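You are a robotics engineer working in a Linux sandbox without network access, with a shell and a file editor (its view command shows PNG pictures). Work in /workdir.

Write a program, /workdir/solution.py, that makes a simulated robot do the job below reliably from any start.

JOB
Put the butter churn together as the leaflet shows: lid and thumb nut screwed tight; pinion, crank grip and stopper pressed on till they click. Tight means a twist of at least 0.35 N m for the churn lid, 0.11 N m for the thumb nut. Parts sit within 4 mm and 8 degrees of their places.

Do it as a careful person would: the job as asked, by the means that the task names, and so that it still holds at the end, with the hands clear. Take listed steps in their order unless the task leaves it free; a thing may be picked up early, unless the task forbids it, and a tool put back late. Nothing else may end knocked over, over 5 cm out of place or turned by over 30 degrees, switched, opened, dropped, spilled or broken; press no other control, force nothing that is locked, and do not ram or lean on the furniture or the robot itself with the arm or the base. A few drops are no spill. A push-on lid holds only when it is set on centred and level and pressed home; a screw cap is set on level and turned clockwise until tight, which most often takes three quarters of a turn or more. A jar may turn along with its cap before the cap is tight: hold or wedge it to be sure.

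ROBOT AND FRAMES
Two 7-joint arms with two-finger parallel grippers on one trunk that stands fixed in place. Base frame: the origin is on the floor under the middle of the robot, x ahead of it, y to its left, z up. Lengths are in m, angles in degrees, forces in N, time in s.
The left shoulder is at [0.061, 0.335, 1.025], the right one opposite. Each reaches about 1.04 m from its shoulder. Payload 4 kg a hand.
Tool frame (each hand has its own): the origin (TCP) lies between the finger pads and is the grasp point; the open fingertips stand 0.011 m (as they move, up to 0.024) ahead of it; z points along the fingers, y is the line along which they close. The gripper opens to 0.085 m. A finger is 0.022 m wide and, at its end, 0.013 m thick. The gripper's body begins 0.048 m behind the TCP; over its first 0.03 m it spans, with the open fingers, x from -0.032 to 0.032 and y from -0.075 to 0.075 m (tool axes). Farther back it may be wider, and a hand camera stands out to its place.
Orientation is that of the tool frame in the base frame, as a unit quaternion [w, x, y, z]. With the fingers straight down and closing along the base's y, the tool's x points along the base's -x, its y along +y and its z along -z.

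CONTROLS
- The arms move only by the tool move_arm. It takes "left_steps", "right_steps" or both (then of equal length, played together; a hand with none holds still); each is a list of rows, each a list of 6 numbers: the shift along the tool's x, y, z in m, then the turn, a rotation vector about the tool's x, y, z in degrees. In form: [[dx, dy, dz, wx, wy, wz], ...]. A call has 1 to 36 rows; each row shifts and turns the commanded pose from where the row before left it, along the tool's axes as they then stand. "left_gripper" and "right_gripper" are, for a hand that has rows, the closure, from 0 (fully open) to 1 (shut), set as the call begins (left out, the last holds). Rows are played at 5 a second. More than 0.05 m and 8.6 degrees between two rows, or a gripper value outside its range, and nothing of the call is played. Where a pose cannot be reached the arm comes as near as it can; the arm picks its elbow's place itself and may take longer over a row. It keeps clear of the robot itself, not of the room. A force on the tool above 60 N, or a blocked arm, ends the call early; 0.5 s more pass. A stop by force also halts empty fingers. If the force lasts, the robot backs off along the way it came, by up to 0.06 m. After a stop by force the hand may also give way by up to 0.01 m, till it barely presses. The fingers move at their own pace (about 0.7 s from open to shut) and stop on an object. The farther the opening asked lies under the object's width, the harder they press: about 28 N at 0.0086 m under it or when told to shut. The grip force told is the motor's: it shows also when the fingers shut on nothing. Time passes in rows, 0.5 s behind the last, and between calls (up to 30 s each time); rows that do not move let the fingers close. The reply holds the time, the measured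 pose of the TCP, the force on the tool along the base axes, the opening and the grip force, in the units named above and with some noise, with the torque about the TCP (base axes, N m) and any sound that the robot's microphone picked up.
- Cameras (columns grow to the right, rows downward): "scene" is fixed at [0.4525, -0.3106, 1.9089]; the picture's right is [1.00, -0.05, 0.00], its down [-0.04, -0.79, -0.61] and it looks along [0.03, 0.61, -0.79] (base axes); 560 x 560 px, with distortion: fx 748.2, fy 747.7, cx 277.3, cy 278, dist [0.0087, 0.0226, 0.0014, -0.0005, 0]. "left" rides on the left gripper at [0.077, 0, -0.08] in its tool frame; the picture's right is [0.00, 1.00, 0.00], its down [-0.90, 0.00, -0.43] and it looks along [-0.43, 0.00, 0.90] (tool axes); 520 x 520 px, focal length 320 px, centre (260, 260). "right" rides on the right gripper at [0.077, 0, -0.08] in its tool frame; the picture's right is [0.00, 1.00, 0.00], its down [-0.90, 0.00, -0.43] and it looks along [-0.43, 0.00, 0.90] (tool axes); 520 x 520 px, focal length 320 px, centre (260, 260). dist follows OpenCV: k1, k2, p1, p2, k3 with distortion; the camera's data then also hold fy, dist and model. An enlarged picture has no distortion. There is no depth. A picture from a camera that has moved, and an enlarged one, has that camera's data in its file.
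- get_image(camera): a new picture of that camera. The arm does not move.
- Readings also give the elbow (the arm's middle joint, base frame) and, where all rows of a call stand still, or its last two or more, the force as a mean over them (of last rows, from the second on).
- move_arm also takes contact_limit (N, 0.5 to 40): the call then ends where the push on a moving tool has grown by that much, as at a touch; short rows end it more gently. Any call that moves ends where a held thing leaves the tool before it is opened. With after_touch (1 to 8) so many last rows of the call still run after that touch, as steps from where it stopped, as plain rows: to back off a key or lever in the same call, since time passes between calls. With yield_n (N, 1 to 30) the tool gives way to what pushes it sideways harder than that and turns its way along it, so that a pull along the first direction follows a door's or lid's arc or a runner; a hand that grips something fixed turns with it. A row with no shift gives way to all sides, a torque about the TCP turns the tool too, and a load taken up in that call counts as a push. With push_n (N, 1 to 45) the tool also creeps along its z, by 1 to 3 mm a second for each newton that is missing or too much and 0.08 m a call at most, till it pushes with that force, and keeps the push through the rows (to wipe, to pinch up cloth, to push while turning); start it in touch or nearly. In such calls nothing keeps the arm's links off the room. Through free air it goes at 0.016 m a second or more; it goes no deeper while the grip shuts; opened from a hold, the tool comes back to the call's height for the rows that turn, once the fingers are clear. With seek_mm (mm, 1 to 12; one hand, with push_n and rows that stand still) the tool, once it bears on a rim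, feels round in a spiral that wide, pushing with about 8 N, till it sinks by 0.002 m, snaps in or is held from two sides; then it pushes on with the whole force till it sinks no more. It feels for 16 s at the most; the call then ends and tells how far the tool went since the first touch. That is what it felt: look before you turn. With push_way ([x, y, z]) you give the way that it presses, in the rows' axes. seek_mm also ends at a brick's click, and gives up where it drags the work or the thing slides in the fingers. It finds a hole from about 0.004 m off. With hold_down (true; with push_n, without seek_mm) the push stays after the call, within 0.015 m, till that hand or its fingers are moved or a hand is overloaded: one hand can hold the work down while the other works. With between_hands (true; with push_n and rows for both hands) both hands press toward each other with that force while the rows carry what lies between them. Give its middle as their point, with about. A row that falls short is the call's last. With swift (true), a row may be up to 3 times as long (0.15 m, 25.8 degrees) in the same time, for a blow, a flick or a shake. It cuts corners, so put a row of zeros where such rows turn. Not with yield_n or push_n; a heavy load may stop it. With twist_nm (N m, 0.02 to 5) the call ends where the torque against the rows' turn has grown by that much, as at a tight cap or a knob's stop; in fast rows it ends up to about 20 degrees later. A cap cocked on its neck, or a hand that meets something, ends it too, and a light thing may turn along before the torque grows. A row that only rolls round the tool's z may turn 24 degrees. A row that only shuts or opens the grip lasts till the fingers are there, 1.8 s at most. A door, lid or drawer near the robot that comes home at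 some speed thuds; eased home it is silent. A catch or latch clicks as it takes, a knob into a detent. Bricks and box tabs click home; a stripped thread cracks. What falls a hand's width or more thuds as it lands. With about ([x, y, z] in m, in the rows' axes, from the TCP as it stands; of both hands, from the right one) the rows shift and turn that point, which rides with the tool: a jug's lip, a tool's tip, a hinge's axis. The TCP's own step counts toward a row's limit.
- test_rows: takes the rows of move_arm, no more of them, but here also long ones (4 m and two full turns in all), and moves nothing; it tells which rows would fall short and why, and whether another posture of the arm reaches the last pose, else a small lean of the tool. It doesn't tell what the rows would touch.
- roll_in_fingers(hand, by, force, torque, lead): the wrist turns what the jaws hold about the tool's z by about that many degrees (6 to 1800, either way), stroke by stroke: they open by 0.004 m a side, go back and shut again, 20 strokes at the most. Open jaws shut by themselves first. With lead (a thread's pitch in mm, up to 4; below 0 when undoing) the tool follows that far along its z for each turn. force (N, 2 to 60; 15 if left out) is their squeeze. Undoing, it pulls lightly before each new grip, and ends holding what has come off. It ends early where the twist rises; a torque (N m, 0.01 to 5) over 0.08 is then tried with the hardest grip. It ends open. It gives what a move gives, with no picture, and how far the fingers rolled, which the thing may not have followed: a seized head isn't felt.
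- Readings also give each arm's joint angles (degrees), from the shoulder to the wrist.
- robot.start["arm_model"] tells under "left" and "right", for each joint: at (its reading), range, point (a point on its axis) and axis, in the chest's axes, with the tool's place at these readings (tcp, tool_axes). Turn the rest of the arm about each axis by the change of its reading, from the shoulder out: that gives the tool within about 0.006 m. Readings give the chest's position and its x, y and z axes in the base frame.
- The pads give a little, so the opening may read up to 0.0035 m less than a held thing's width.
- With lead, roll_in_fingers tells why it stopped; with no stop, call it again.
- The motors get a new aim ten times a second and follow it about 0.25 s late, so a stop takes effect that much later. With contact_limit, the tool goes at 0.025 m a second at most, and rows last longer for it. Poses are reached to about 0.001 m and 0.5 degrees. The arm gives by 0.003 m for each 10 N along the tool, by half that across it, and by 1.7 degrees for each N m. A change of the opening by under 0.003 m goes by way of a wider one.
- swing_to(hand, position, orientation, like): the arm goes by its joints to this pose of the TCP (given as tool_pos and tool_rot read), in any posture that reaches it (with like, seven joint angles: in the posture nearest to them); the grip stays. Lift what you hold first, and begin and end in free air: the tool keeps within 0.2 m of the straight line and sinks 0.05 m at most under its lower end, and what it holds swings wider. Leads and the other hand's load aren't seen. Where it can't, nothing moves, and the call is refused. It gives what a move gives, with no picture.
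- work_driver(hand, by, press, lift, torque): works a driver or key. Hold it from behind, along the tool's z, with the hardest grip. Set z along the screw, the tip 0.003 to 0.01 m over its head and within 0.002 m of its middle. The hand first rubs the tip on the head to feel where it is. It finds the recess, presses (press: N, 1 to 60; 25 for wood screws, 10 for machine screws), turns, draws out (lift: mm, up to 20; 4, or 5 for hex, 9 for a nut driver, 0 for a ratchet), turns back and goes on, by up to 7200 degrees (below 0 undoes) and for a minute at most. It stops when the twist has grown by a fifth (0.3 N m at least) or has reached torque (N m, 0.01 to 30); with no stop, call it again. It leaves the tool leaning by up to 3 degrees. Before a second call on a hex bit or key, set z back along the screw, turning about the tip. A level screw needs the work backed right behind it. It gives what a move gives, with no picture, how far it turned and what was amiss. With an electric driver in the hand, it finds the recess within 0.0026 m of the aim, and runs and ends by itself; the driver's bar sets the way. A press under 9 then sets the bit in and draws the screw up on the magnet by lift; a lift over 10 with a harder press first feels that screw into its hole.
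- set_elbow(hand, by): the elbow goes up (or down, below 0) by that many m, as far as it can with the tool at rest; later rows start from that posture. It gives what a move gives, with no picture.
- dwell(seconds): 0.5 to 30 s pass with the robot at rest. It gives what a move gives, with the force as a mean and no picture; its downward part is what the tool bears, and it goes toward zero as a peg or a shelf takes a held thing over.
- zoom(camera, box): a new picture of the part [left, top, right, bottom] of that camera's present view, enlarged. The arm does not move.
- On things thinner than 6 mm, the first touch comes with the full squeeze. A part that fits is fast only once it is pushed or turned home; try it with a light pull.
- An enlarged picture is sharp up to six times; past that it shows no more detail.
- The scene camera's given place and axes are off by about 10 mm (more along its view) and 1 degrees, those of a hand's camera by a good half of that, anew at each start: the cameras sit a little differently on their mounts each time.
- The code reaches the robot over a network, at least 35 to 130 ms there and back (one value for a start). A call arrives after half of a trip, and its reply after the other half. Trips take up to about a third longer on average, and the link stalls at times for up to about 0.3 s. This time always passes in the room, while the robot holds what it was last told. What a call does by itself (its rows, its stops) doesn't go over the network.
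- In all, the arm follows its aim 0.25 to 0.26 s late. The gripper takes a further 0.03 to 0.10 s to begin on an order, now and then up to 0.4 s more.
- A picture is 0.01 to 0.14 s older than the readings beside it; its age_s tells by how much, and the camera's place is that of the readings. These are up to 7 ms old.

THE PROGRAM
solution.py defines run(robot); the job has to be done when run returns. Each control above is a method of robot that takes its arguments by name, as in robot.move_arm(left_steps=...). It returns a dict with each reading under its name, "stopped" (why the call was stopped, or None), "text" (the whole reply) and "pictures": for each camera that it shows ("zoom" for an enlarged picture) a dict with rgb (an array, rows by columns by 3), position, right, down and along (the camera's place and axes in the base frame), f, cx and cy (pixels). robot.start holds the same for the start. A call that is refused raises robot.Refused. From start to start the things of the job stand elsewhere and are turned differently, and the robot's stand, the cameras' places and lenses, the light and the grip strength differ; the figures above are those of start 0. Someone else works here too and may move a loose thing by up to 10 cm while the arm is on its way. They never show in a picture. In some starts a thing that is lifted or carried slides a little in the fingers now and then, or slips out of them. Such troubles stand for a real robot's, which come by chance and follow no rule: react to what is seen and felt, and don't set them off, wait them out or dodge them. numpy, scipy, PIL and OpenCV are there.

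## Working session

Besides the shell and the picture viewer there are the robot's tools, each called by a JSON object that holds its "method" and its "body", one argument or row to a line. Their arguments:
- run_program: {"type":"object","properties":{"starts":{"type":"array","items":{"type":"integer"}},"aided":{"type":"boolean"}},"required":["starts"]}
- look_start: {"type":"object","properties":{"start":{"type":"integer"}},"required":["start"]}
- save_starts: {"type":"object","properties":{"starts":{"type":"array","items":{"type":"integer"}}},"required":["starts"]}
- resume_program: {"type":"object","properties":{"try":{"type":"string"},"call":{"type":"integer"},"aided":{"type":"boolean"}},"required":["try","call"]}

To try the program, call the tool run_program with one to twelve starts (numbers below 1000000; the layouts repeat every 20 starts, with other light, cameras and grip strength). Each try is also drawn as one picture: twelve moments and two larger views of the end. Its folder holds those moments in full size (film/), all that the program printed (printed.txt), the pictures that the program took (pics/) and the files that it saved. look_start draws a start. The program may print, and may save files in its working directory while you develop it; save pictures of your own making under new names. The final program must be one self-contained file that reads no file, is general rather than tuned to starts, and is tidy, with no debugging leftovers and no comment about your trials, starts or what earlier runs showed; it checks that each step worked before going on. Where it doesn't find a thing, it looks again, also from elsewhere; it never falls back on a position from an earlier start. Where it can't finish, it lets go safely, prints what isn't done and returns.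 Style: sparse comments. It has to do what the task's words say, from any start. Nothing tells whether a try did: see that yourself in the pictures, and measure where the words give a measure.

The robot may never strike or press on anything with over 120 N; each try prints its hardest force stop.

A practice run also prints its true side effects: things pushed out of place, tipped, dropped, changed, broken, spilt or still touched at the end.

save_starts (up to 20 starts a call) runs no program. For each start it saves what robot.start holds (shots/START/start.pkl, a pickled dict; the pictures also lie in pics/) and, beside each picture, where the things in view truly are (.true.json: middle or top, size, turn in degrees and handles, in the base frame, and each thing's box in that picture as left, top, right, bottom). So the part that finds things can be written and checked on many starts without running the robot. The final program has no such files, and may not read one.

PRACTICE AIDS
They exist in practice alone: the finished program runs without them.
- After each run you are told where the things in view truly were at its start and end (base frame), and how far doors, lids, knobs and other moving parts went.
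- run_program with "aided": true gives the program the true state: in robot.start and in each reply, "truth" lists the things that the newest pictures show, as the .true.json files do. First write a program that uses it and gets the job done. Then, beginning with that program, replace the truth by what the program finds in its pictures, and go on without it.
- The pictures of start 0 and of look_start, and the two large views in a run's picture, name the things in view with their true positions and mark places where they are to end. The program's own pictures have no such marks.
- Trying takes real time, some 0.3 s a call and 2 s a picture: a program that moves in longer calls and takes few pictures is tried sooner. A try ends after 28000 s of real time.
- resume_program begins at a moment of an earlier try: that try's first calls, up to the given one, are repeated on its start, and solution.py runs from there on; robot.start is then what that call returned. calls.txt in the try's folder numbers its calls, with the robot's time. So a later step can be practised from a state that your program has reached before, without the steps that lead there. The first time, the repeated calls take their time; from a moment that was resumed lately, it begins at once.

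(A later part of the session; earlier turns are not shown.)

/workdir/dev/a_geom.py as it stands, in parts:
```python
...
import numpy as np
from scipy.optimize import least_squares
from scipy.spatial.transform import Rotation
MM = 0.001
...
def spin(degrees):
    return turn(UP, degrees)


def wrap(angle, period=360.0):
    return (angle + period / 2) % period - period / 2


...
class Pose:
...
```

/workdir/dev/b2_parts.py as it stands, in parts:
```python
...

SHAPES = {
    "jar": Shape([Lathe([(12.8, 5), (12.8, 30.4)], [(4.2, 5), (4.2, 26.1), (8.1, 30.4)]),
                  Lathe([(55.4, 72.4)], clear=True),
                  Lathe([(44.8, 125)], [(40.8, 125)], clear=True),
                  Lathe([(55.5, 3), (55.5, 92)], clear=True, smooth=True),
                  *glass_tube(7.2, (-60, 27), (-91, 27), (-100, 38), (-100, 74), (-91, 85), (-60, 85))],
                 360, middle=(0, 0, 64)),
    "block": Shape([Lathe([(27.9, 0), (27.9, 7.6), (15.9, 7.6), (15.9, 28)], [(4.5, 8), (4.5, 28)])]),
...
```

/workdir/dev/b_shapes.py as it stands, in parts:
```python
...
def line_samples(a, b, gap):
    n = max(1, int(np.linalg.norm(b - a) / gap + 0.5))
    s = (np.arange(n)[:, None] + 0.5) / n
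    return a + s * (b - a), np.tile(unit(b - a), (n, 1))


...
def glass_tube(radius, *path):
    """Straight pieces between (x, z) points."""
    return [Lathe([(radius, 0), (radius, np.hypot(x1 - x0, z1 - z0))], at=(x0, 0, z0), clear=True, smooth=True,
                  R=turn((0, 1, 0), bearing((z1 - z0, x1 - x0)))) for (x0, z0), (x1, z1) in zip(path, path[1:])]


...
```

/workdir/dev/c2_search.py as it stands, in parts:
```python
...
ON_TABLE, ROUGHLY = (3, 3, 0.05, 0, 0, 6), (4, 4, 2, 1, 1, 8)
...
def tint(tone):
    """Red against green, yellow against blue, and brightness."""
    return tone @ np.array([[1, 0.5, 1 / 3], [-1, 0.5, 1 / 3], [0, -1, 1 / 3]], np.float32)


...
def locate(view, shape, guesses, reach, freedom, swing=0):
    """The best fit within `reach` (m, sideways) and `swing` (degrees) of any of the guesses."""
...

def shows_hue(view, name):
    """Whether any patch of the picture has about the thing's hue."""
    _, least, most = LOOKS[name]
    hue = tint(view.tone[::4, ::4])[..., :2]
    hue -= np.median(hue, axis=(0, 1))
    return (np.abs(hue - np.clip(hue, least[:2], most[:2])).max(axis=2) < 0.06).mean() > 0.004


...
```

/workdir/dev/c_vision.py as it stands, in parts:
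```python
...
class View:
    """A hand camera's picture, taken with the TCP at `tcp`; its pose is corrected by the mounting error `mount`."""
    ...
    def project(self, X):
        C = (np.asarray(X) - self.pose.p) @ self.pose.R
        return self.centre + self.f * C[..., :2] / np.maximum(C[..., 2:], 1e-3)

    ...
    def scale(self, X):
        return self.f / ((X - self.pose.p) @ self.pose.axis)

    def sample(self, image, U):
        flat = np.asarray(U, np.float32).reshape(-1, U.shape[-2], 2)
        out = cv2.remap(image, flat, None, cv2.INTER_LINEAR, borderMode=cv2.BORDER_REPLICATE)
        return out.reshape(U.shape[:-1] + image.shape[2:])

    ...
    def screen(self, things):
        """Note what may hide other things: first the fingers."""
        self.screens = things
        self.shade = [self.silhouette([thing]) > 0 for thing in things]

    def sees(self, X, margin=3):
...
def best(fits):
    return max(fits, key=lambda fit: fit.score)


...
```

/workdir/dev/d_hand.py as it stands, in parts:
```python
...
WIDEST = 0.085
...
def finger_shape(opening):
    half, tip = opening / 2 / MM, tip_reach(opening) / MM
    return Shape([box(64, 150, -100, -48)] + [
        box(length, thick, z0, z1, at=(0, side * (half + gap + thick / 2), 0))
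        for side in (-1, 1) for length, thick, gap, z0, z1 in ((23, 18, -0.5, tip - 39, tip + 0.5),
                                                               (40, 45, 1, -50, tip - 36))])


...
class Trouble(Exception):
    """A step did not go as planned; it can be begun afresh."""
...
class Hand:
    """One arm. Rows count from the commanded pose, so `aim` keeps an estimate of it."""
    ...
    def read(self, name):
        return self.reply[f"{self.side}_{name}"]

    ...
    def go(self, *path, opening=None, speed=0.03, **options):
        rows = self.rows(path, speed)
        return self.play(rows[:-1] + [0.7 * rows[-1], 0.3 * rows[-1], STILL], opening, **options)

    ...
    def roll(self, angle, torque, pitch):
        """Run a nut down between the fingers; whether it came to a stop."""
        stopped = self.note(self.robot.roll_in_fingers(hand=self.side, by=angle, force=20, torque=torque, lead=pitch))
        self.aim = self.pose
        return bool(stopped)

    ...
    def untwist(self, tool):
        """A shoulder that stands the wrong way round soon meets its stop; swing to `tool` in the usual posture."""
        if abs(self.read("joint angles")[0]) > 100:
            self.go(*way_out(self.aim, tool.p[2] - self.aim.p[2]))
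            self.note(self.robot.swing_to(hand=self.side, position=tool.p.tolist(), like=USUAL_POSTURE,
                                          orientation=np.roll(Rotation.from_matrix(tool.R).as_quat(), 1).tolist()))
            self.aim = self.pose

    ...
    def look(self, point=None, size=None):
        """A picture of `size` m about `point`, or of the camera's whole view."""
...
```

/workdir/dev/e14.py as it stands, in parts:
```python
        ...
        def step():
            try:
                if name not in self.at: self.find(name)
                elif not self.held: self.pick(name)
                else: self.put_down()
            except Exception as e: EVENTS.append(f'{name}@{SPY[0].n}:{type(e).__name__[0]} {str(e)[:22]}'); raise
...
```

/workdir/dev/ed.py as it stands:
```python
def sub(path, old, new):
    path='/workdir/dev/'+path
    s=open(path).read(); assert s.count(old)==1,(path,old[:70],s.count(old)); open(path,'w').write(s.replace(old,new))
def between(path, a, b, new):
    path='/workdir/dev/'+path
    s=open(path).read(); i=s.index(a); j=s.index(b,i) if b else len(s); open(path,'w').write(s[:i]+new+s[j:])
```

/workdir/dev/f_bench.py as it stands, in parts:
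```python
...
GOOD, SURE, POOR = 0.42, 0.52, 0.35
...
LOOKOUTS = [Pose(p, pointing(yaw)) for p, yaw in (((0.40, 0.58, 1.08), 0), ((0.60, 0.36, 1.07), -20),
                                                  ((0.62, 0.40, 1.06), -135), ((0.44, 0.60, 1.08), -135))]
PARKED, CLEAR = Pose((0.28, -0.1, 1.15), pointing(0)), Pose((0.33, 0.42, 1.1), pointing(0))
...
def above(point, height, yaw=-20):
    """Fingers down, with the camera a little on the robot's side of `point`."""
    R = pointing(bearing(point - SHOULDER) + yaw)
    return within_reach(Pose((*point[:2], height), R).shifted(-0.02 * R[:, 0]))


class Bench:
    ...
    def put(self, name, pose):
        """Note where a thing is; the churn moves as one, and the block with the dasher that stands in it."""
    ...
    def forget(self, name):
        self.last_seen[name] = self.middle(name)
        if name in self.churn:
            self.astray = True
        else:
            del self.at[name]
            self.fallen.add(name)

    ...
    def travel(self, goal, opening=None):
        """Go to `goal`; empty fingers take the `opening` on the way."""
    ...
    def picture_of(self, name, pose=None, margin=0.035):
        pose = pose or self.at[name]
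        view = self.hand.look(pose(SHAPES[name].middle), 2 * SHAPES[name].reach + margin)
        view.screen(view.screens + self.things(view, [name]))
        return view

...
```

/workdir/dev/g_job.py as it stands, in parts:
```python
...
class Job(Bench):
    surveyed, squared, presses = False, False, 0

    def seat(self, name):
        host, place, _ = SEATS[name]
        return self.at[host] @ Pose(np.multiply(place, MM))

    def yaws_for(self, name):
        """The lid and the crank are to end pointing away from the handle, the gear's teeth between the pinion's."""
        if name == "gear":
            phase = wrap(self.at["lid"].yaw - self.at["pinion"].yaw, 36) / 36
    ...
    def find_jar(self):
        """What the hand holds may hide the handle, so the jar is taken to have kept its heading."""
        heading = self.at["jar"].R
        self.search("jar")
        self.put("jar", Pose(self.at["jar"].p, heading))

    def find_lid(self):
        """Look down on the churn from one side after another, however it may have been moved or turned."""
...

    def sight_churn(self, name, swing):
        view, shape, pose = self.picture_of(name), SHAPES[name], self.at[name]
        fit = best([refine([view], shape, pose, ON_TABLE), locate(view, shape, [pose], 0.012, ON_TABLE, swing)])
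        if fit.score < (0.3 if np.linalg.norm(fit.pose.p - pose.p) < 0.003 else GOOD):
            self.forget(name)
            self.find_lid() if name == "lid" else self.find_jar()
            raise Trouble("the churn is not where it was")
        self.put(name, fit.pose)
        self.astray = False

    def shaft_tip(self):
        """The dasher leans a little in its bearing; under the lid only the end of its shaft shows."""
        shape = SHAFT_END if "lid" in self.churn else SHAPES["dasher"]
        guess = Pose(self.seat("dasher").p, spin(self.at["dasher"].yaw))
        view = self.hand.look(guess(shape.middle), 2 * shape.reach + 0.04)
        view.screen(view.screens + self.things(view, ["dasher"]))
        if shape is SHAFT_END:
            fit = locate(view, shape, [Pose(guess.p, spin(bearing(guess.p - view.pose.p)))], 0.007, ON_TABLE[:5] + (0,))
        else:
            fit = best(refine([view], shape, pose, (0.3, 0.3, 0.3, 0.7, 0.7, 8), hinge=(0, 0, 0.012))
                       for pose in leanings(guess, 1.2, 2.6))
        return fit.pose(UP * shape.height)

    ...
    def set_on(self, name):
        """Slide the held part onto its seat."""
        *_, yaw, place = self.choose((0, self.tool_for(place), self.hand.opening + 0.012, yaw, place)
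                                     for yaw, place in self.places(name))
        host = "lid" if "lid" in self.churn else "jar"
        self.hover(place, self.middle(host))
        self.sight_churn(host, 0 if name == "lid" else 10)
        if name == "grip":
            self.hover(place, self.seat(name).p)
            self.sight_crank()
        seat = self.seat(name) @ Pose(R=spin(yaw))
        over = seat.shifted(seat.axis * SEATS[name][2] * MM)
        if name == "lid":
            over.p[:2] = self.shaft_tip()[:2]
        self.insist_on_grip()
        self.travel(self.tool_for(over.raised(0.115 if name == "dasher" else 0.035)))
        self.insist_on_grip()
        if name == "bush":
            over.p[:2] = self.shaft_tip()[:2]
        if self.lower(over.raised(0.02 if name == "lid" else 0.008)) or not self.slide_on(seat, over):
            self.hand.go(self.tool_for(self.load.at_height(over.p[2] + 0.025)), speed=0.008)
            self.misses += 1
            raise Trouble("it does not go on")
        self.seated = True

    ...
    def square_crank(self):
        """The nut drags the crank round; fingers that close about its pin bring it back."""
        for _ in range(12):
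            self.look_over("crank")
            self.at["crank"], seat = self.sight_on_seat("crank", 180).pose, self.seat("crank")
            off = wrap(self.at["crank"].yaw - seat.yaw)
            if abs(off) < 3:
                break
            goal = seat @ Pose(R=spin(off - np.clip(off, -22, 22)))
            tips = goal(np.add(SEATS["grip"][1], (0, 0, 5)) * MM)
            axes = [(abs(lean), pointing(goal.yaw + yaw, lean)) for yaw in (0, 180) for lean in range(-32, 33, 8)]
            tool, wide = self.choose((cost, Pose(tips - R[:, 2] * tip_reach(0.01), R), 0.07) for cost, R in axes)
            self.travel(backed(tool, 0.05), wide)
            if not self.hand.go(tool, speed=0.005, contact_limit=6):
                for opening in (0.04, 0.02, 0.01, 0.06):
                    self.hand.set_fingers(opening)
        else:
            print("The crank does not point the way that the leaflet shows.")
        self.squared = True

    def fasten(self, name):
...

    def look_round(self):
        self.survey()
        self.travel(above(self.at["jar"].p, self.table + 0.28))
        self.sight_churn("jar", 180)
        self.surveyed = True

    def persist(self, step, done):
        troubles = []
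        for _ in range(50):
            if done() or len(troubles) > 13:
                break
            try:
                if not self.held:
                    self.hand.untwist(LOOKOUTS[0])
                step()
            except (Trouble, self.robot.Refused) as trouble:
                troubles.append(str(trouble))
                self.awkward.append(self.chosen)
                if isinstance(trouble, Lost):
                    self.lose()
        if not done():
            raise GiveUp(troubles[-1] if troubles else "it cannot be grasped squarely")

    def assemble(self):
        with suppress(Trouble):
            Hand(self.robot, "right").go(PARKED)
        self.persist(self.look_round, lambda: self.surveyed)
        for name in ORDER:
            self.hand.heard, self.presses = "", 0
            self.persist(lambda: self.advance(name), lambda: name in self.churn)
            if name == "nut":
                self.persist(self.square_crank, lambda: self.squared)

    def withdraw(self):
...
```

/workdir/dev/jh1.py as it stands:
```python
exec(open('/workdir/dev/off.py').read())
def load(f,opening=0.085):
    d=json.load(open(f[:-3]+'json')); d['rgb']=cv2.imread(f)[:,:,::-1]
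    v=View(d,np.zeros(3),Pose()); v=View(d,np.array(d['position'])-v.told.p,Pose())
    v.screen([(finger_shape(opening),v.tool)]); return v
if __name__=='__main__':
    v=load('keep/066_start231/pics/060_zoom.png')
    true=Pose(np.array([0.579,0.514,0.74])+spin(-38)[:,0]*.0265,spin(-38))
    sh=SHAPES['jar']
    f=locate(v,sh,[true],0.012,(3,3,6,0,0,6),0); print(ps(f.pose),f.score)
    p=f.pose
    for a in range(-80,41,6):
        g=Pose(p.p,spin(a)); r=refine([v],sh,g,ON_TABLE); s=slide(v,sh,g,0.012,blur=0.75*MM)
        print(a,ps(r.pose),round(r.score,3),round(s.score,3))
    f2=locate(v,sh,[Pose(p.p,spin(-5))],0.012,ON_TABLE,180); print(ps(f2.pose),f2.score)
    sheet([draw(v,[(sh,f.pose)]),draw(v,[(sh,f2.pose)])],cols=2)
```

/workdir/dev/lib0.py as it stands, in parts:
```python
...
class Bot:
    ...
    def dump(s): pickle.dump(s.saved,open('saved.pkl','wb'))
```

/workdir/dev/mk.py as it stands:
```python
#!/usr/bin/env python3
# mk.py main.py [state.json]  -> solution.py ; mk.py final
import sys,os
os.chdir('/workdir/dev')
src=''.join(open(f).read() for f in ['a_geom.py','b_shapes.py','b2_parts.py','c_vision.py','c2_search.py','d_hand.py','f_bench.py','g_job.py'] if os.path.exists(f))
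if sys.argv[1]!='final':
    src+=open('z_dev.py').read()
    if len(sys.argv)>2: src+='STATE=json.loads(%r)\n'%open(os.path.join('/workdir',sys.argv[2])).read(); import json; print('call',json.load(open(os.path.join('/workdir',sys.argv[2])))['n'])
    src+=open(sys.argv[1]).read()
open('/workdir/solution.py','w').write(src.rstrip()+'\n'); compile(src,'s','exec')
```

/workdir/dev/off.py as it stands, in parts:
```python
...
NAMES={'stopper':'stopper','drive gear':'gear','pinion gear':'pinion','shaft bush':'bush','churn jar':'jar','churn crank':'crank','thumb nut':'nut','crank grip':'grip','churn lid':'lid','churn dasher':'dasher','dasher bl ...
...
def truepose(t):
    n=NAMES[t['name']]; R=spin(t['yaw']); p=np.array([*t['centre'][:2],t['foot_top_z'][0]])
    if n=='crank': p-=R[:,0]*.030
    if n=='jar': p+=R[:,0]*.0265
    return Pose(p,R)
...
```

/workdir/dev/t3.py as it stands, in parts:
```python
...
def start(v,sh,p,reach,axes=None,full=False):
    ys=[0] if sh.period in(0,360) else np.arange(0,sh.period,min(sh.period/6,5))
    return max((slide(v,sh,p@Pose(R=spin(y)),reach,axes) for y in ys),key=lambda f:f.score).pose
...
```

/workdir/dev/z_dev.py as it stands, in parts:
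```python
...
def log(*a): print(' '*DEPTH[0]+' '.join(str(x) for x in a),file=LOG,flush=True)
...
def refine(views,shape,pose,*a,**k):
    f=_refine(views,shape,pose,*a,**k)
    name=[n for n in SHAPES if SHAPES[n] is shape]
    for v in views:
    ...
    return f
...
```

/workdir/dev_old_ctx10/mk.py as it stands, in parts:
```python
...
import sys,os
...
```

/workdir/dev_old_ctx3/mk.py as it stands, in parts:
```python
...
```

```bash
cd /workdir; ls shots | tr '\n' ' '; ls shots/0 shots/0/* | head -20; python3 - <<'E'
import pickle
d=pickle.load(open('shots/1000/start.pkl','rb')); print(d.keys()); print({k:(v.keys()) for k,v in d['pictures'].items()})
E
sed -n 90,140p dev/z_dev.py; cat dev/e0.py; ls runs/*/data.pkl runs/*/saved.pkl 2>/dev/null | tr '\n' ' '; ls keep
```

```text
0 1 10 1000 1001 1002 1003 1004 1005 1006 1007 1008 1009 1010 1011 1012 1013 1014 1015 1016 1017 1018 1019 1020 1021 1022 1023 1024 1025 1026 1027 1028 1029 1030 1031 1032 1033 1034 1035 1036 1037 1038 1039 1040 1041 1042 1043 1044 1045 1046 1047 1048 1049 1050 1051 1052 1053 1054 1055 1056 1057 1058 1059 1060 1061 1062 1063 1064 1065 1066 1067 1068 1069 1070 1071 1072 1073 1074 1075 1076 1077 1078 1079 1080 1081 1082 1083 1084 1085 1086 1087 1088 1089 1090 1091 1092 1093 1094 1095 1096 1097 1098 1099 11 12 13 14 15 16 17 18 19 2 214 218 219 3 4 5 6 7 8 9 shots/0/start.pkl

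shots/0:
pics
start.pkl

shots/0/pics:
000_left.json
000_left.png
000_left.true.json
000_right.json
000_right.png
000_right.true.json
000_scene.json
000_scene.png
000_scene.true.json
dict_keys(['stopped', 'text', 't', 'left_tool_pos', 'left_tool_rot', 'left_ft_force', 'left_wrist_torque', 'left_opening', 'left_finger_force', 'left_joint angles', 'left_elbow', 'right_tool_pos', 'right_tool_rot', 'right_ft_force', 'right_wrist_torque', 'right_opening', 'right_finger_force', 'right_joint angles', 'right_elbow', 'chest position', 'chest axes', 'pictures', 'arm_model'])
{'scene': dict_keys(['position', 'right', 'down', 'along', 'f', 'cx', 'cy', 'fy', 'dist', 'model', 'age_s', 'rgb']), 'right': dict_keys(['position', 'right', 'down', 'along', 'f', 'cx', 'cy', 'age_s', 'rgb']), 'left': dict_keys(['position', 'right', 'down', 'along', 'f', 'cx', 'cy', 'age_s', 'rgb'])}
_advance=Job.advance
def advance(self,name):
    try: _advance(self,name)
    except Exception as e:
        EVENTS.append(f'{name}@{SPY[0].n}:{type(e).__name__[0]} {str(e)[:28]}')
        if not isinstance(e,(Trouble,GiveUp)): log(traceback.format_exc())
        raise
Job.advance=advance; EVENTS=[]
_run=run
def run(robot):
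    robot=Spy(robot)
    try: _run(robot)
    except Exception: traceback.print_exc(); log(traceback.format_exc())
    finally: finish(); print(*EVENTS,sep='; '); log('EVENTS',*EVENTS); import resource; log('RES',resource.getrusage(0).ru_maxrss//1000,'MB',round(time.process_time()),'s')
runs/004_start0/saved.pkl runs/005_start0/saved.pkl runs/007_start2/saved.pkl runs/008_start10/saved.pkl runs/008_start12/saved.pkl runs/008_start17/saved.pkl runs/008_start4/saved.pkl runs/008_start5/saved.pkl runs/008_start7/saved.pkl runs/021_start11/data.pkl runs/021_start13/data.pkl runs/021_start14/data.pkl runs/021_start15/data.pkl runs/021_start16/data.pkl runs/021_start7/data.pkl runs/021_start8/data.pkl runs/021_start9/data.pkl 060_start1065
066_start231
```

```bash
cd /workdir; cat > dev/jh2.py <<'E'
exec(open('/workdir/dev/jh1.py').read().split("if __name__")[0])
def jar_truth(n):
    d=json.load(open(f'shots/{n%20}/pics/000_scene.true.json'))
    L=d if isinstance(d,list) else [v for v in d.values() if isinstance(v,list)][0]
    return truepose([t for t in L if t['name']=='churn jar'][0])
def shots():
    for n in sorted(map(int,os.listdir('shots'))):
        S=pickle.load(open(f'shots/{n}/start.pkl','rb')); d=S['pictures']['left']
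        v=View(d,np.array(S['left_tool_pos']),Pose()); v.screen([(finger_shape(0.085),v.tool)])
        T=jar_truth(n)
        if v.sees(T(SHAPES['jar'].skin)).mean()>0.95: yield n,v,T
if __name__=='__main__':
    out=[]
    for n,v,T in shots():
        f=locate(v,SHAPES['jar'],[T],0.02,(8,8,6,0,0,0),0)
        out.append((n,f.pose,f.score))
    print(len(out)); print([(n,round(s,2)) for n,_,s in out])
    pickle.dump([(n,p.p,p.R,s) for n,p,s in out],open('v/jh_shots.pkl','wb'))
E
python3 dev/jh2.py
cat > dev/e20.py <<'E'
# jar close-ups for the heading detector
def assemble(self):
    T=truepose(SPY[0].truth['churn jar']); self.at['jar']=T; out=[]
    for k,t in SPY[0].truth.items():
        if NAMES.get(k) in ('lid','dasher'): self.at[NAMES[k]]=truepose(t)
    with suppress(Trouble): Hand(self.robot,'right').go(PARKED)
    self.hand.untwist(LOOKOUTS[0])
    for yaw in (-20,-90,-160):
        with suppress(OutOfReach): self.travel(above(T.p,self.table+0.28,yaw),WIDEST)
        v=self.hand.look(T(SHAPES['jar'].middle),2*SHAPES['jar'].reach+0.035)
        out.append(dict(rgb=cv2.imencode('.png',RAW[0]['rgb'])[1],pic={k:x for k,x in RAW[0].items() if k!='rgb'},tcp=v.tool.p,T=(T.p,T.R),yaw=yaw))
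    pickle.dump(out,open('jar.pkl','wb'))
Job.assemble=assemble; Job.withdraw=lambda self:None
RAW=[None]; _vi=View.__init__
def vi(self,picture,*a): RAW[0]=picture; _vi(self,picture,*a)
View.__init__=vi
E
python3 dev/mk.py e20.py
```

```text
122
[(0, 0.57), (1, 0.64), (2, 0.68), (3, 0.56), (4, 0.61), (5, 0.56), (6, 0.58), (7, 0.72), (8, 0.63), (9, 0.63), (10, 0.61), (11, 0.53), (13, 0.65), (14, 0.63), (15, 0.52), (16, 0.65), (17, 0.64), (18, 0.59), (19, 0.67), (214, 0.62), (218, 0.61), (219, 0.54), (1000, 0.59), (1001, 0.61), (1002, 0.62), (1003, 0.47), (1004, 0.53), (1005, 0.66), (1006, 0.55), (1007, 0.58), (1008, 0.74), (1009, 0.56), (1010, 0.64), (1011, 0.66), (1012, 0.51), (1013, 0.62), (1014, 0.54), (1015, 0.63), (1016, 0.68), (1017, 0.63), (1018, 0.64), (1019, 0.55), (1020, 0.59), (1021, 0.63), (1022, 0.65), (1023, 0.63), (1024, 0.6), (1025, 0.48), (1026, 0.57), (1027, 0.59), (1028, 0.52), (1029, 0.67), (1030, 0.67), (1031, 0.61), (1032, 0.52), (1033, 0.65), (1034, 0.53), (1035, 0.53), (1036, 0.58), (1037, 0.72), (1038, 0.63), (1039, 0.59), (1040, 0.64), (1041, 0.66), (1042, 0.73), (1043, 0.59), (1044, 0.59), (1045, 0.68), (1046, 0.59), (1047, 0.56), (1048, 0.58), (1049, 0.62), (1050, 0.61), (1051, 0.66), (1052, 0.58), (1053, 0.66), (1054, 0.6), (1055, 0.58), (1056, 0.5), (1057, 0.68), (1058, 0.67), (1059, 0.56), (1060, 0.59), (1061, 0.54), (1062, 0.66), (1063, 0.47), (1064, 0.65), (1065, 0.65), (1066, 0.7), (1067, 0.56), (1068, 0.62), (1069, 0.54), (1070, 0.57), (1071, 0.56), (1072, 0.55), (1073, 0.56), (1074, 0.59), (1075, 0.46), (1076, 0.69), (1077, 0.59), (1078, 0.62), (1079, 0.62), (1080, 0.65), (1081, 0.53), (1082, 0.7), (1083, 0.62), (1084, 0.6), (1085, 0.62), (1086, 0.61), (1087, 0.6), (1088, 0.47), (1089, 0.61), (1090, 0.6), (1091, 0.54), (1092, 0.55), (1093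, 0.64), (1094, 0.64), (1095, 0.6), (1096, 0.6), (1097, 0.53), (1098, 0.56), (1099, 0.55)]
```

{"method": "run_program", "body": {
  "starts": [231],
  "aided": true
}}

```text
start 231: the program ran to its end; ended at 15 s after 9 calls; force stops 0; side effects: none; picture: runs/067_start231/film.png
truly, at the start (base frame, m): churn jar middle [0.579, 0.514, 0.802], turned -38.0 degrees; churn dasher middle [0.437, 0.593, 0.829], turned 42.0 degrees; shaft bush middle [0.459, 0.49, 0.75], turned 18.0 degrees; drive gear middle [0.32, 0.637, 0.752], turned 66.0 degrees; churn crank middle [0.465, 0.374, 0.756], turned -42.0 degrees; churn lid middle [0.707, 0.355, 0.782], turned 3.0 degrees; pinion gear middle [0.307, 0.545, 0.75], turned 66.0 degrees; thumb nut middle [0.621, 0.277, 0.751], turned 54.0 degrees; crank grip middle [0.589, 0.205, 0.762], turned 70.0 degrees; stopper middle [0.372, 0.57, 0.754], turned 41.0 degrees; dasher block middle [0.437, 0.593, 0.754], turned 42.0 degrees; churn leaflet middle [0.743, 0.652, 0.873], turned -56.0 degrees
truly, at the end (base frame, m): churn jar middle [0.579, 0.514, 0.802], turned -38.0 degrees; churn dasher middle [0.437, 0.593, 0.829], turned 42.0 degrees; shaft bush middle [0.459, 0.49, 0.75], turned 18.0 degrees; drive gear middle [0.32, 0.637, 0.752], turned 66.0 degrees; churn crank middle [0.465, 0.374, 0.756], turned -42.0 degrees; churn lid middle [0.707, 0.355, 0.782], turned 3.0 degrees; pinion gear middle [0.307, 0.545, 0.75], turned 66.0 degrees; thumb nut middle [0.621, 0.277, 0.751], turned 54.0 degrees; crank grip middle [0.589, 0.205, 0.762], turned 70.0 degrees; stopper middle [0.372, 0.57, 0.754], turned 41.0 degrees; churn leaflet middle [0.743, 0.652, 0.873], turned -56.0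 degrees; dasher block middle [0.437, 0.593, 0.754], turned 42.0 degrees
The churn is put together.
```

```bash
cd /workdir; cat > dev/jh3.py <<'E'
exec(open('/workdir/dev/jh2.py').read().split("if __name__")[0])
PATH=np.array([(-63,0,27),(-91,0,27),(-100,0,38),(-100,0,74),(-91,0,85),(-63,0,85)])*MM
HANDLE=np.vstack([line_samples(a,b,0.003)[0] for a,b in zip(PATH,PATH[1:])])
def cases():
    P={n:Pose(p,R) for n,p,R,s in pickle.load(open('v/jh_shots.pkl','rb'))}
    for n,v,T in shots(): yield f's{n}',v,P[n],T.yaw
    for f in sorted(glob.glob('runs/*/jar.pkl')):
        for d in pickle.load(open(f,'rb')):
            v=View({**d['pic'],'rgb':cv2.imdecode(d['rgb'],1)},d['tcp'],Pose()); v.screen([(finger_shape(0.085),v.tool)])
            T=Pose(*d['T']); yield f.split('start')[1].split('/')[0]+f"/{d['yaw']}",v,locate(v,SHAPES['jar'],[T],0.02,(8,8,6,0,0,0),0).pose,T.yaw
def polar(v,jar):
    X=jar.p+np.array([HANDLE@spin(a).T for a in range(360)])
    tone=cv2.GaussianBlur(v.tone,(0,0),max(0.0015*v.scale(jar.p),0.3))
    return v.sample(tone,v.project(X)), v.sees(X.reshape(-1,3)).reshape(X.shape[:2])
if __name__=='__main__':
    D=[]
    for tag,v,jar,yaw in cases():
        t,seen=polar(v,jar); D.append((tag,t,seen,yaw))
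    pickle.dump(D,open('v/jh_polar.pkl','wb'))
    for tag,t,seen,yaw in D[::9]+D[-3:]:
        a=int(round(yaw))%360; d=t[a]-(t[(a+12)%360]+t[(a-12)%360])/2
        print(tag,np.median(tint(d),axis=0),np.median(d@[-.5,1,-.5]).round(4),seen[a].mean().round(2))
E
python3 dev/jh3.py
```

```text
Traceback (most recent call last):
  File "/workdir/dev/jh3.py", line 1, in <module>
    exec(open('/workdir/dev/jh2.py').read().split("if __name__")[0])
    ~~~~^^^^^^^^^^^^^^^^^^^^^^^^^^^^^^^^^^^^^^^^^^^^^^^^^^^^^^^^^^^^
  File "<string>", line 1
    exec(open('/workdir/dev/jh1.py').read().split("
                                                  ^
SyntaxError: unterminated string literal (detected at line 1)
```

```bash
cd /workdir; sed -i '1s/.*/exec(open("\/workdir\/dev\/off.py").read())/' dev/jh2.py; python3 dev/jh3.py
```

```text
s0 [-0.0224  0.0092 -0.0237] 0.0227 1.0
s9 [-0.0317  0.0096 -0.0294] 0.0295 1.0
s19 [-0.0108  0.0182  0.059 ] 0.0144 1.0
s1005 [-0.0328  0.019   0.1376] 0.0353 1.0
s1014 [-0.0408  0.0306 -0.0815] 0.0432 1.0
s1023 [-0.0308  0.0197 -0.0382] 0.0326 1.0
s1032 [-0.0433  0.0101 -0.0216] 0.0389 1.0
s1041 [-0.0189  0.0216  0.0574] 0.0263 1.0
s1050 [-0.0468  0.0174  0.1348] 0.0437 1.0
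s1059 [-0.0148  0.0167 -0.0584] 0.0156 1.0
s1068 [-0.0156  0.0113 -0.0151] 0.0176 1.0
s1077 [-0.0178  0.0134  0.012 ] 0.0209 1.0
s1086 [-0.0247  0.0054 -0.0309] 0.0206 1.0
s1095 [-0.0349  0.0096 -0.0134] 0.0317 1.0
231/-20 [-0.0334  0.0179  0.1034] 0.0356 1.0
231/-90 [-0.0379  0.012   0.162 ] 0.0365 1.0
231/-160 [-0.0368  0.0081  0.1241] 0.0317 1.0
```

```bash
cd /workdir; cat > dev/jh4.py <<'E'
exec(open('/workdir/dev/off.py').read())
D=pickle.load(open('v/jh_polar.pkl','rb'))
def est(t,seen,d=10,c=0.02,mask=0.1,mode='min',sm=5):
    hue=tint(t)[...,:2]; plain=seen&(np.abs(hue-np.median(hue[seen],axis=0)).max(axis=2)<mask)
    g=t@[-.5,1,-.5]
    a,b=g-np.roll(g,d,0),g-np.roll(g,-d,0)
    r=np.minimum(a,b) if mode=='min' else (np.clip(a,-c,c)+np.clip(b,-c,c))/2
    e=(np.clip(r,-c if mode!='min' else 0,c)*plain).mean(axis=1)/c
    e=sum(np.roll(e,k)*(sm+1-abs(k)) for k in range(-sm,sm+1))/(sm+1)**2
    k=e.argmax(); far=np.abs(wrap(np.arange(360)-k))>15
    return k,e[k],e[far].max()
for kw in [{},dict(d=13),dict(c=0.012),dict(c=0.03),dict(mode='mean'),dict(mask=0.2),dict(mask=0.07),dict(sm=3),dict(sm=8),dict(d=13,c=.03,sm=7)]:
    R=np.array([(wrap(k-yaw),p,q) for tag,t,seen,yaw in D for k,p,q in [est(t,seen,**kw)]])
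    print(kw,'err sd %.2f max %.1f'%(R[:,0].std(),np.abs(R[:,0]).max()),'peak min/med',R[:,1].min().round(2),np.median(R[:,1]).round(2),'runner max',R[:,2].max().round(2),'ratio min',np.sort(R[:,1]/R[:,2])[:4].round(1),[D[i][0] for i in np.argsort(R[:,1]/R[:,2])[:4]])
R=np.array([(wrap(k-yaw),p,q) for tag,t,seen,yaw in D for k,p,q in [est(t,seen)]])
print([(D[i][0],R[i].round(2).tolist()) for i in np.argsort(R[:,1])[:14]]); print(R[-3:])
E
python3 dev/jh4.py
```

```text
{} err sd 0.76 max 2.0 peak min/med 0.27 0.54 runner max 0.29 ratio min [2.1 2.1 2.3 2.3] ['s1028', 's1057', 's1009', 's1020']
{'d': 13} err sd 0.87 max 2.0 peak min/med 0.42 0.65 runner max 0.36 ratio min [1.7 2.  2.4 2.4] ['s1028', 's18', 's1016', 's1006']
{'c': 0.012} err sd 0.81 max 2.0 peak min/med 0.33 0.63 runner max 0.34 ratio min [1.5 1.7 1.8 1.9] ['s1028', 's1096', 's19', 's1057']
{'c': 0.03} err sd 0.74 max 2.0 peak min/med 0.21 0.44 runner max 0.23 ratio min [2.1 2.2 2.3 2.5] ['s1057', 's1020', 's1009', 's1038']
{'mode': 'mean'} err sd 0.59 max 2.0 peak min/med 0.55 0.7 runner max 0.43 ratio min [1.6 1.6 1.6 1.6] ['s1057', 's18', 's1028', 's1078']
{'mask': 0.2} err sd 0.76 max 2.0 peak min/med 0.27 0.54 runner max 0.37 ratio min [1.5 2.  2.1 2.1] ['s1034', 's1020', 's1028', 's1057']
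{'mask': 0.07} err sd 0.76 max 2.0 peak min/med 0.27 0.54 runner max 0.29 ratio min [2.1 2.2 2.3 2.3] ['s1028', 's1057', 's1009', 's18']
{'sm': 3} err sd 1.03 max 3.0 peak min/med 0.28 0.6 runner max 0.31 ratio min [2.  2.  2.1 2.2] ['s1057', 's1028', 's1009', 's1096']
{'sm': 8} err sd 0.77 max 2.0 peak min/med 0.23 0.44 runner max 0.25 ratio min [2.1 2.1 2.2 2.3] ['s1028', 's1020', 's18', 's1057']
{'d': 13, 'c': 0.03, 'sm': 7} err sd 0.74 max 2.0 peak min/med 0.3 0.49 runner max 0.29 ratio min [2.1 2.2 2.7 2.7] ['s1028', 's18', 's1098', 's1006']
[('s19', [0.0, 0.27, 0.11]), ('s1009', [-1.0, 0.3, 0.13]), ('s1036', [0.0, 0.31, 0.11]), ('s1042', [0.0, 0.31, 0.08]), ('s16', [0.0, 0.33, 0.12]), ('s1096', [0.0, 0.34, 0.14]), ('s1059', [-1.0, 0.34, 0.09]), ('s4', [1.0, 0.37, 0.06]), ('s1073', [0.0, 0.38, 0.1]), ('s1077', [1.0, 0.39, 0.1]), ('s1026', [-1.0, 0.39, 0.14]), ('s1068', [1.0, 0.39, 0.12]), ('s1038', [-1.0, 0.39, 0.15]), ('s1004', [0.0, 0.4, 0.1])]
[[-1.      0.818   0.0833]
 [ 1.      0.8101  0.0685]
 [ 2.      0.6255  0.0602]]
```

```bash
cd /workdir; python3 - <<'E'
exec(open('/workdir/dev/ed.py').read())
sub('a_geom.py','from scipy.optimize','from scipy.ndimage import gaussian_filter1d\nfrom scipy.optimize')
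sub('b2_parts.py','''SHAPES = {
''','''HANDLE = ((-60, 27), (-91, 27), (-100, 38), (-100, 74), (-91, 85), (-60, 85))
SHAPES = {
''')
sub('b2_parts.py','''*glass_tube(7.2, (-60, 27), (-91, 27), (-100, 38), (-100, 74), (-91, 85), (-60, 85))],
                 360, middle=(0, 0, 64)),''','''*glass_tube(7.2, *HANDLE)], 360, middle=(0, 0, 64)),''')
sub('c2_search.py','''def shows_hue(''','''def jar_heading(view, foot):
    """How clearly the handle shows, and the jar's heading; its edges are faint, but it is greener than the table."""
    bends, headings = np.insert(HANDLE, 1, 0, axis=1) * MM, np.arange(360)
    handle = np.vstack([line_samples(a, b, 3 * MM)[0] for a, b in zip(bends, bends[1:])])
    X = foot + np.array([handle @ spin(heading).T for heading in headings])
    tone = view.sample(cv2.GaussianBlur(view.tone, (0, 0), 1.5 * MM * view.scale(foot)), view.project(X))
    hue, green = tint(tone)[..., :2], tone @ [-0.5, 1, -0.5]
    plain = np.abs(hue - np.median(hue, axis=(0, 1))).max(axis=2) < 0.1
    plain &= view.sees(X.reshape(-1, 3)).reshape(plain.shape)
    ridge = green - np.maximum(np.roll(green, 11, axis=0), np.roll(green, -11, axis=0))
    worth = gaussian_filter1d((np.clip(ridge, 0, 0.03) * plain).mean(axis=1), 2.5, mode="wrap")
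    rival = worth[np.abs(wrap(headings - worth.argmax())) > 15].max()
    return worth.max() / (rival + 0.001), worth.argmax()


def shows_hue(''')
sub('g_job.py','''    surveyed, squared, presses = False, False, 0
''','''    presses = 0
''')
between('g_job.py','    def sight_churn(','    def shaft_tip(','''    def sight_churn(self, name, swing=0):
        view, shape, pose = self.picture_of(name), SHAPES[name], self.at[name]
        fit = best([refine([view], shape, pose, ON_TABLE), locate(view, shape, [pose], 0.012, ON_TABLE, swing)])
        if fit.score < (0.3 if np.linalg.norm(fit.pose.p - pose.p) < 0.003 else GOOD):
            self.forget(name)
            self.find_lid() if name == "lid" else self.find_jar()
            raise Trouble("the churn is not where it was")
        self.put(name, fit.pose if name == "lid" else Pose(fit.pose.p, pose.R))
        self.astray = False
        return view

    def sight_handle(self):
        """Look down on the jar from one side after another, until its heading is beyond doubt."""
        sights = []
        for yaw in (-20, -90, -160):
            self.travel(above(self.at["jar"].p, self.table + 0.29, yaw), WIDEST)
            view = self.sight_churn("jar")
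            sights.append(jar_heading(view, self.at["jar"].p))
            if sights[-1][0] > 2:
                break
        self.at["jar"] = Pose(self.at["jar"].p, spin(max(sights)[1]))

''')
sub('g_job.py','''        self.sight_churn(host, 0 if name == "lid" else 10)''','''        self.sight_churn(host, 10 if host == "lid" else 0)''')
sub('g_job.py','''        self.squared = True
''','')
between('g_job.py','    def look_round(','    def persist(','')
sub('g_job.py','''    def assemble(self):''','''    def see_through(self, step):
        results = []
        self.persist(lambda: results.append(step()), lambda: results)

    def assemble(self):''')
sub('g_job.py','''        self.persist(self.look_round, lambda: self.surveyed)
''','''        self.see_through(self.survey)
        self.see_through(self.sight_handle)
''')
sub('g_job.py','''            if name == "nut":
                self.persist(self.square_crank, lambda: self.squared)
''','''            if name in ("dasher", "nut"):
                self.see_through(self.sight_handle if name == "dasher" else self.square_crank)
''')
s=open('dev/z_dev.py').read()
s=s.replace("_advance=Job.advance","""_jh=jar_heading
def jar_heading(view,foot):
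    r=_jh(view,foot); t=SPY[0].truth.get('churn jar'); log('HEADING',round(r[0],1),wrap(r[1]),t and t['yaw'])
    if t and (r[0]<=2 or abs(wrap(r[1]-t['yaw']))>2.5): EVENTS.append(f'heading {r[0]:.1f} {wrap(r[1]-t["yaw"]):.0f}')
    return r
_advance=Job.advance""",1)
open('dev/z_dev.py','w').write(s)
E
cat > dev/jh5.py <<'E'
exec(open('/workdir/dev/jh3.py').read().split("if __name__")[0])
R=[]
for tag,v,jar,yaw in cases():
    t0=time.time(); c,h=jar_heading(v,jar.p); R.append((tag,c,wrap(h-yaw),time.time()-t0))
print('err',np.std([r[2] for r in R]),max(abs(r[2]) for r in R),np.mean([r[2] for r in R]),'t',np.mean([r[3] for r in R]))
print([(r[0],round(r[1],1)) for r in sorted(R,key=lambda r:r[1])[:12]]); print([(r[0],round(r[1],1),r[2]) for r in R if '/' in r[0]])
E
python3 dev/jh5.py; python3 dev/mk.py e0.py; grep -n "surveyed\|squared\|look_round" dev/[a-gz]_*.py dev/e1*.py
```

```text
dev/e13.py:4:    self.persist(self.look_round, lambda: self.surveyed)
dev/e14.py:4:    self.persist(self.look_round, lambda: self.surveyed)Traceback (most recent call last):
  File "/workdir/dev/jh5.py", line 1, in <module>
    exec(open('/workdir/dev/jh3.py').read().split("if __name__")[0])
    ~~~~^^^^^^^^^^^^^^^^^^^^^^^^^^^^^^^^^^^^^^^^^^^^^^^^^^^^^^^^^^^^
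  File "<string>", line 1
    exec(open('/workdir/dev/jh2.py').read().split("
                                                  ^
SyntaxError: unterminated string literal (detected at line 1)
```

```bash
cd /workdir; python3 - <<'E'
s=open('dev/jh2.py').read().split("if __name__")[0]
t=open('dev/jh3.py').read().split('\n',1)[1].split("if __name__")[0]
open('dev/jhlib.py','w').write(s+t)
E
sed -i '1s/.*/exec(open("\/workdir\/dev\/jhlib.py").read())/' dev/jh5.py; python3 dev/jh5.py; sed -i 's/self.persist(self.look_round, lambda: self.surveyed)/self.see_through(self.survey); self.see_through(self.sight_handle)/' dev/e13.py dev/e14.py
```

```text
Traceback (most recent call last):
  File "/workdir/dev/jh5.py", line 4, in <module>
    t0=time.time(); c,h=jar_heading(v,jar.p); R.append((tag,c,wrap(h-yaw),time.time()-t0))
                        ~~~~~~~~~~~^^^^^^^^^
  File "c2_search", line 111, in jar_heading
ValueError: matmul: Input operand 1 has a mismatch in its core dimension 0, with gufunc signature (n?,k),(k,m?)->(n?,m?) (size 3 is different from 4)
```

```bash
cd /workdir; sed -i 's/HANDLE/HPTS/g' dev/jhlib.py; python3 dev/jh5.py
```

```text
err 0.8522910301065005 2.0 0.04 t 0.010841684341430664
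[('s1057', np.float64(1.9)), ('s1016', np.float64(2.0)), ('s1028', np.float64(2.0)), ('s1086', np.float64(2.0)), ('s1089', np.float64(2.0)), ('s1038', np.float64(2.0)), ('s1009', np.float64(2.1)), ('s1020', np.float64(2.2)), ('s18', np.float64(2.3)), ('s1002', np.float64(2.3)), ('s1040', np.float64(2.3)), ('s1026', np.float64(2.3))]
[('231/-20', np.float64(8.9), np.float64(-1.0)), ('231/-90', np.float64(8.8), np.float64(1.0)), ('231/-160', np.float64(8.2), np.float64(2.0))]
```

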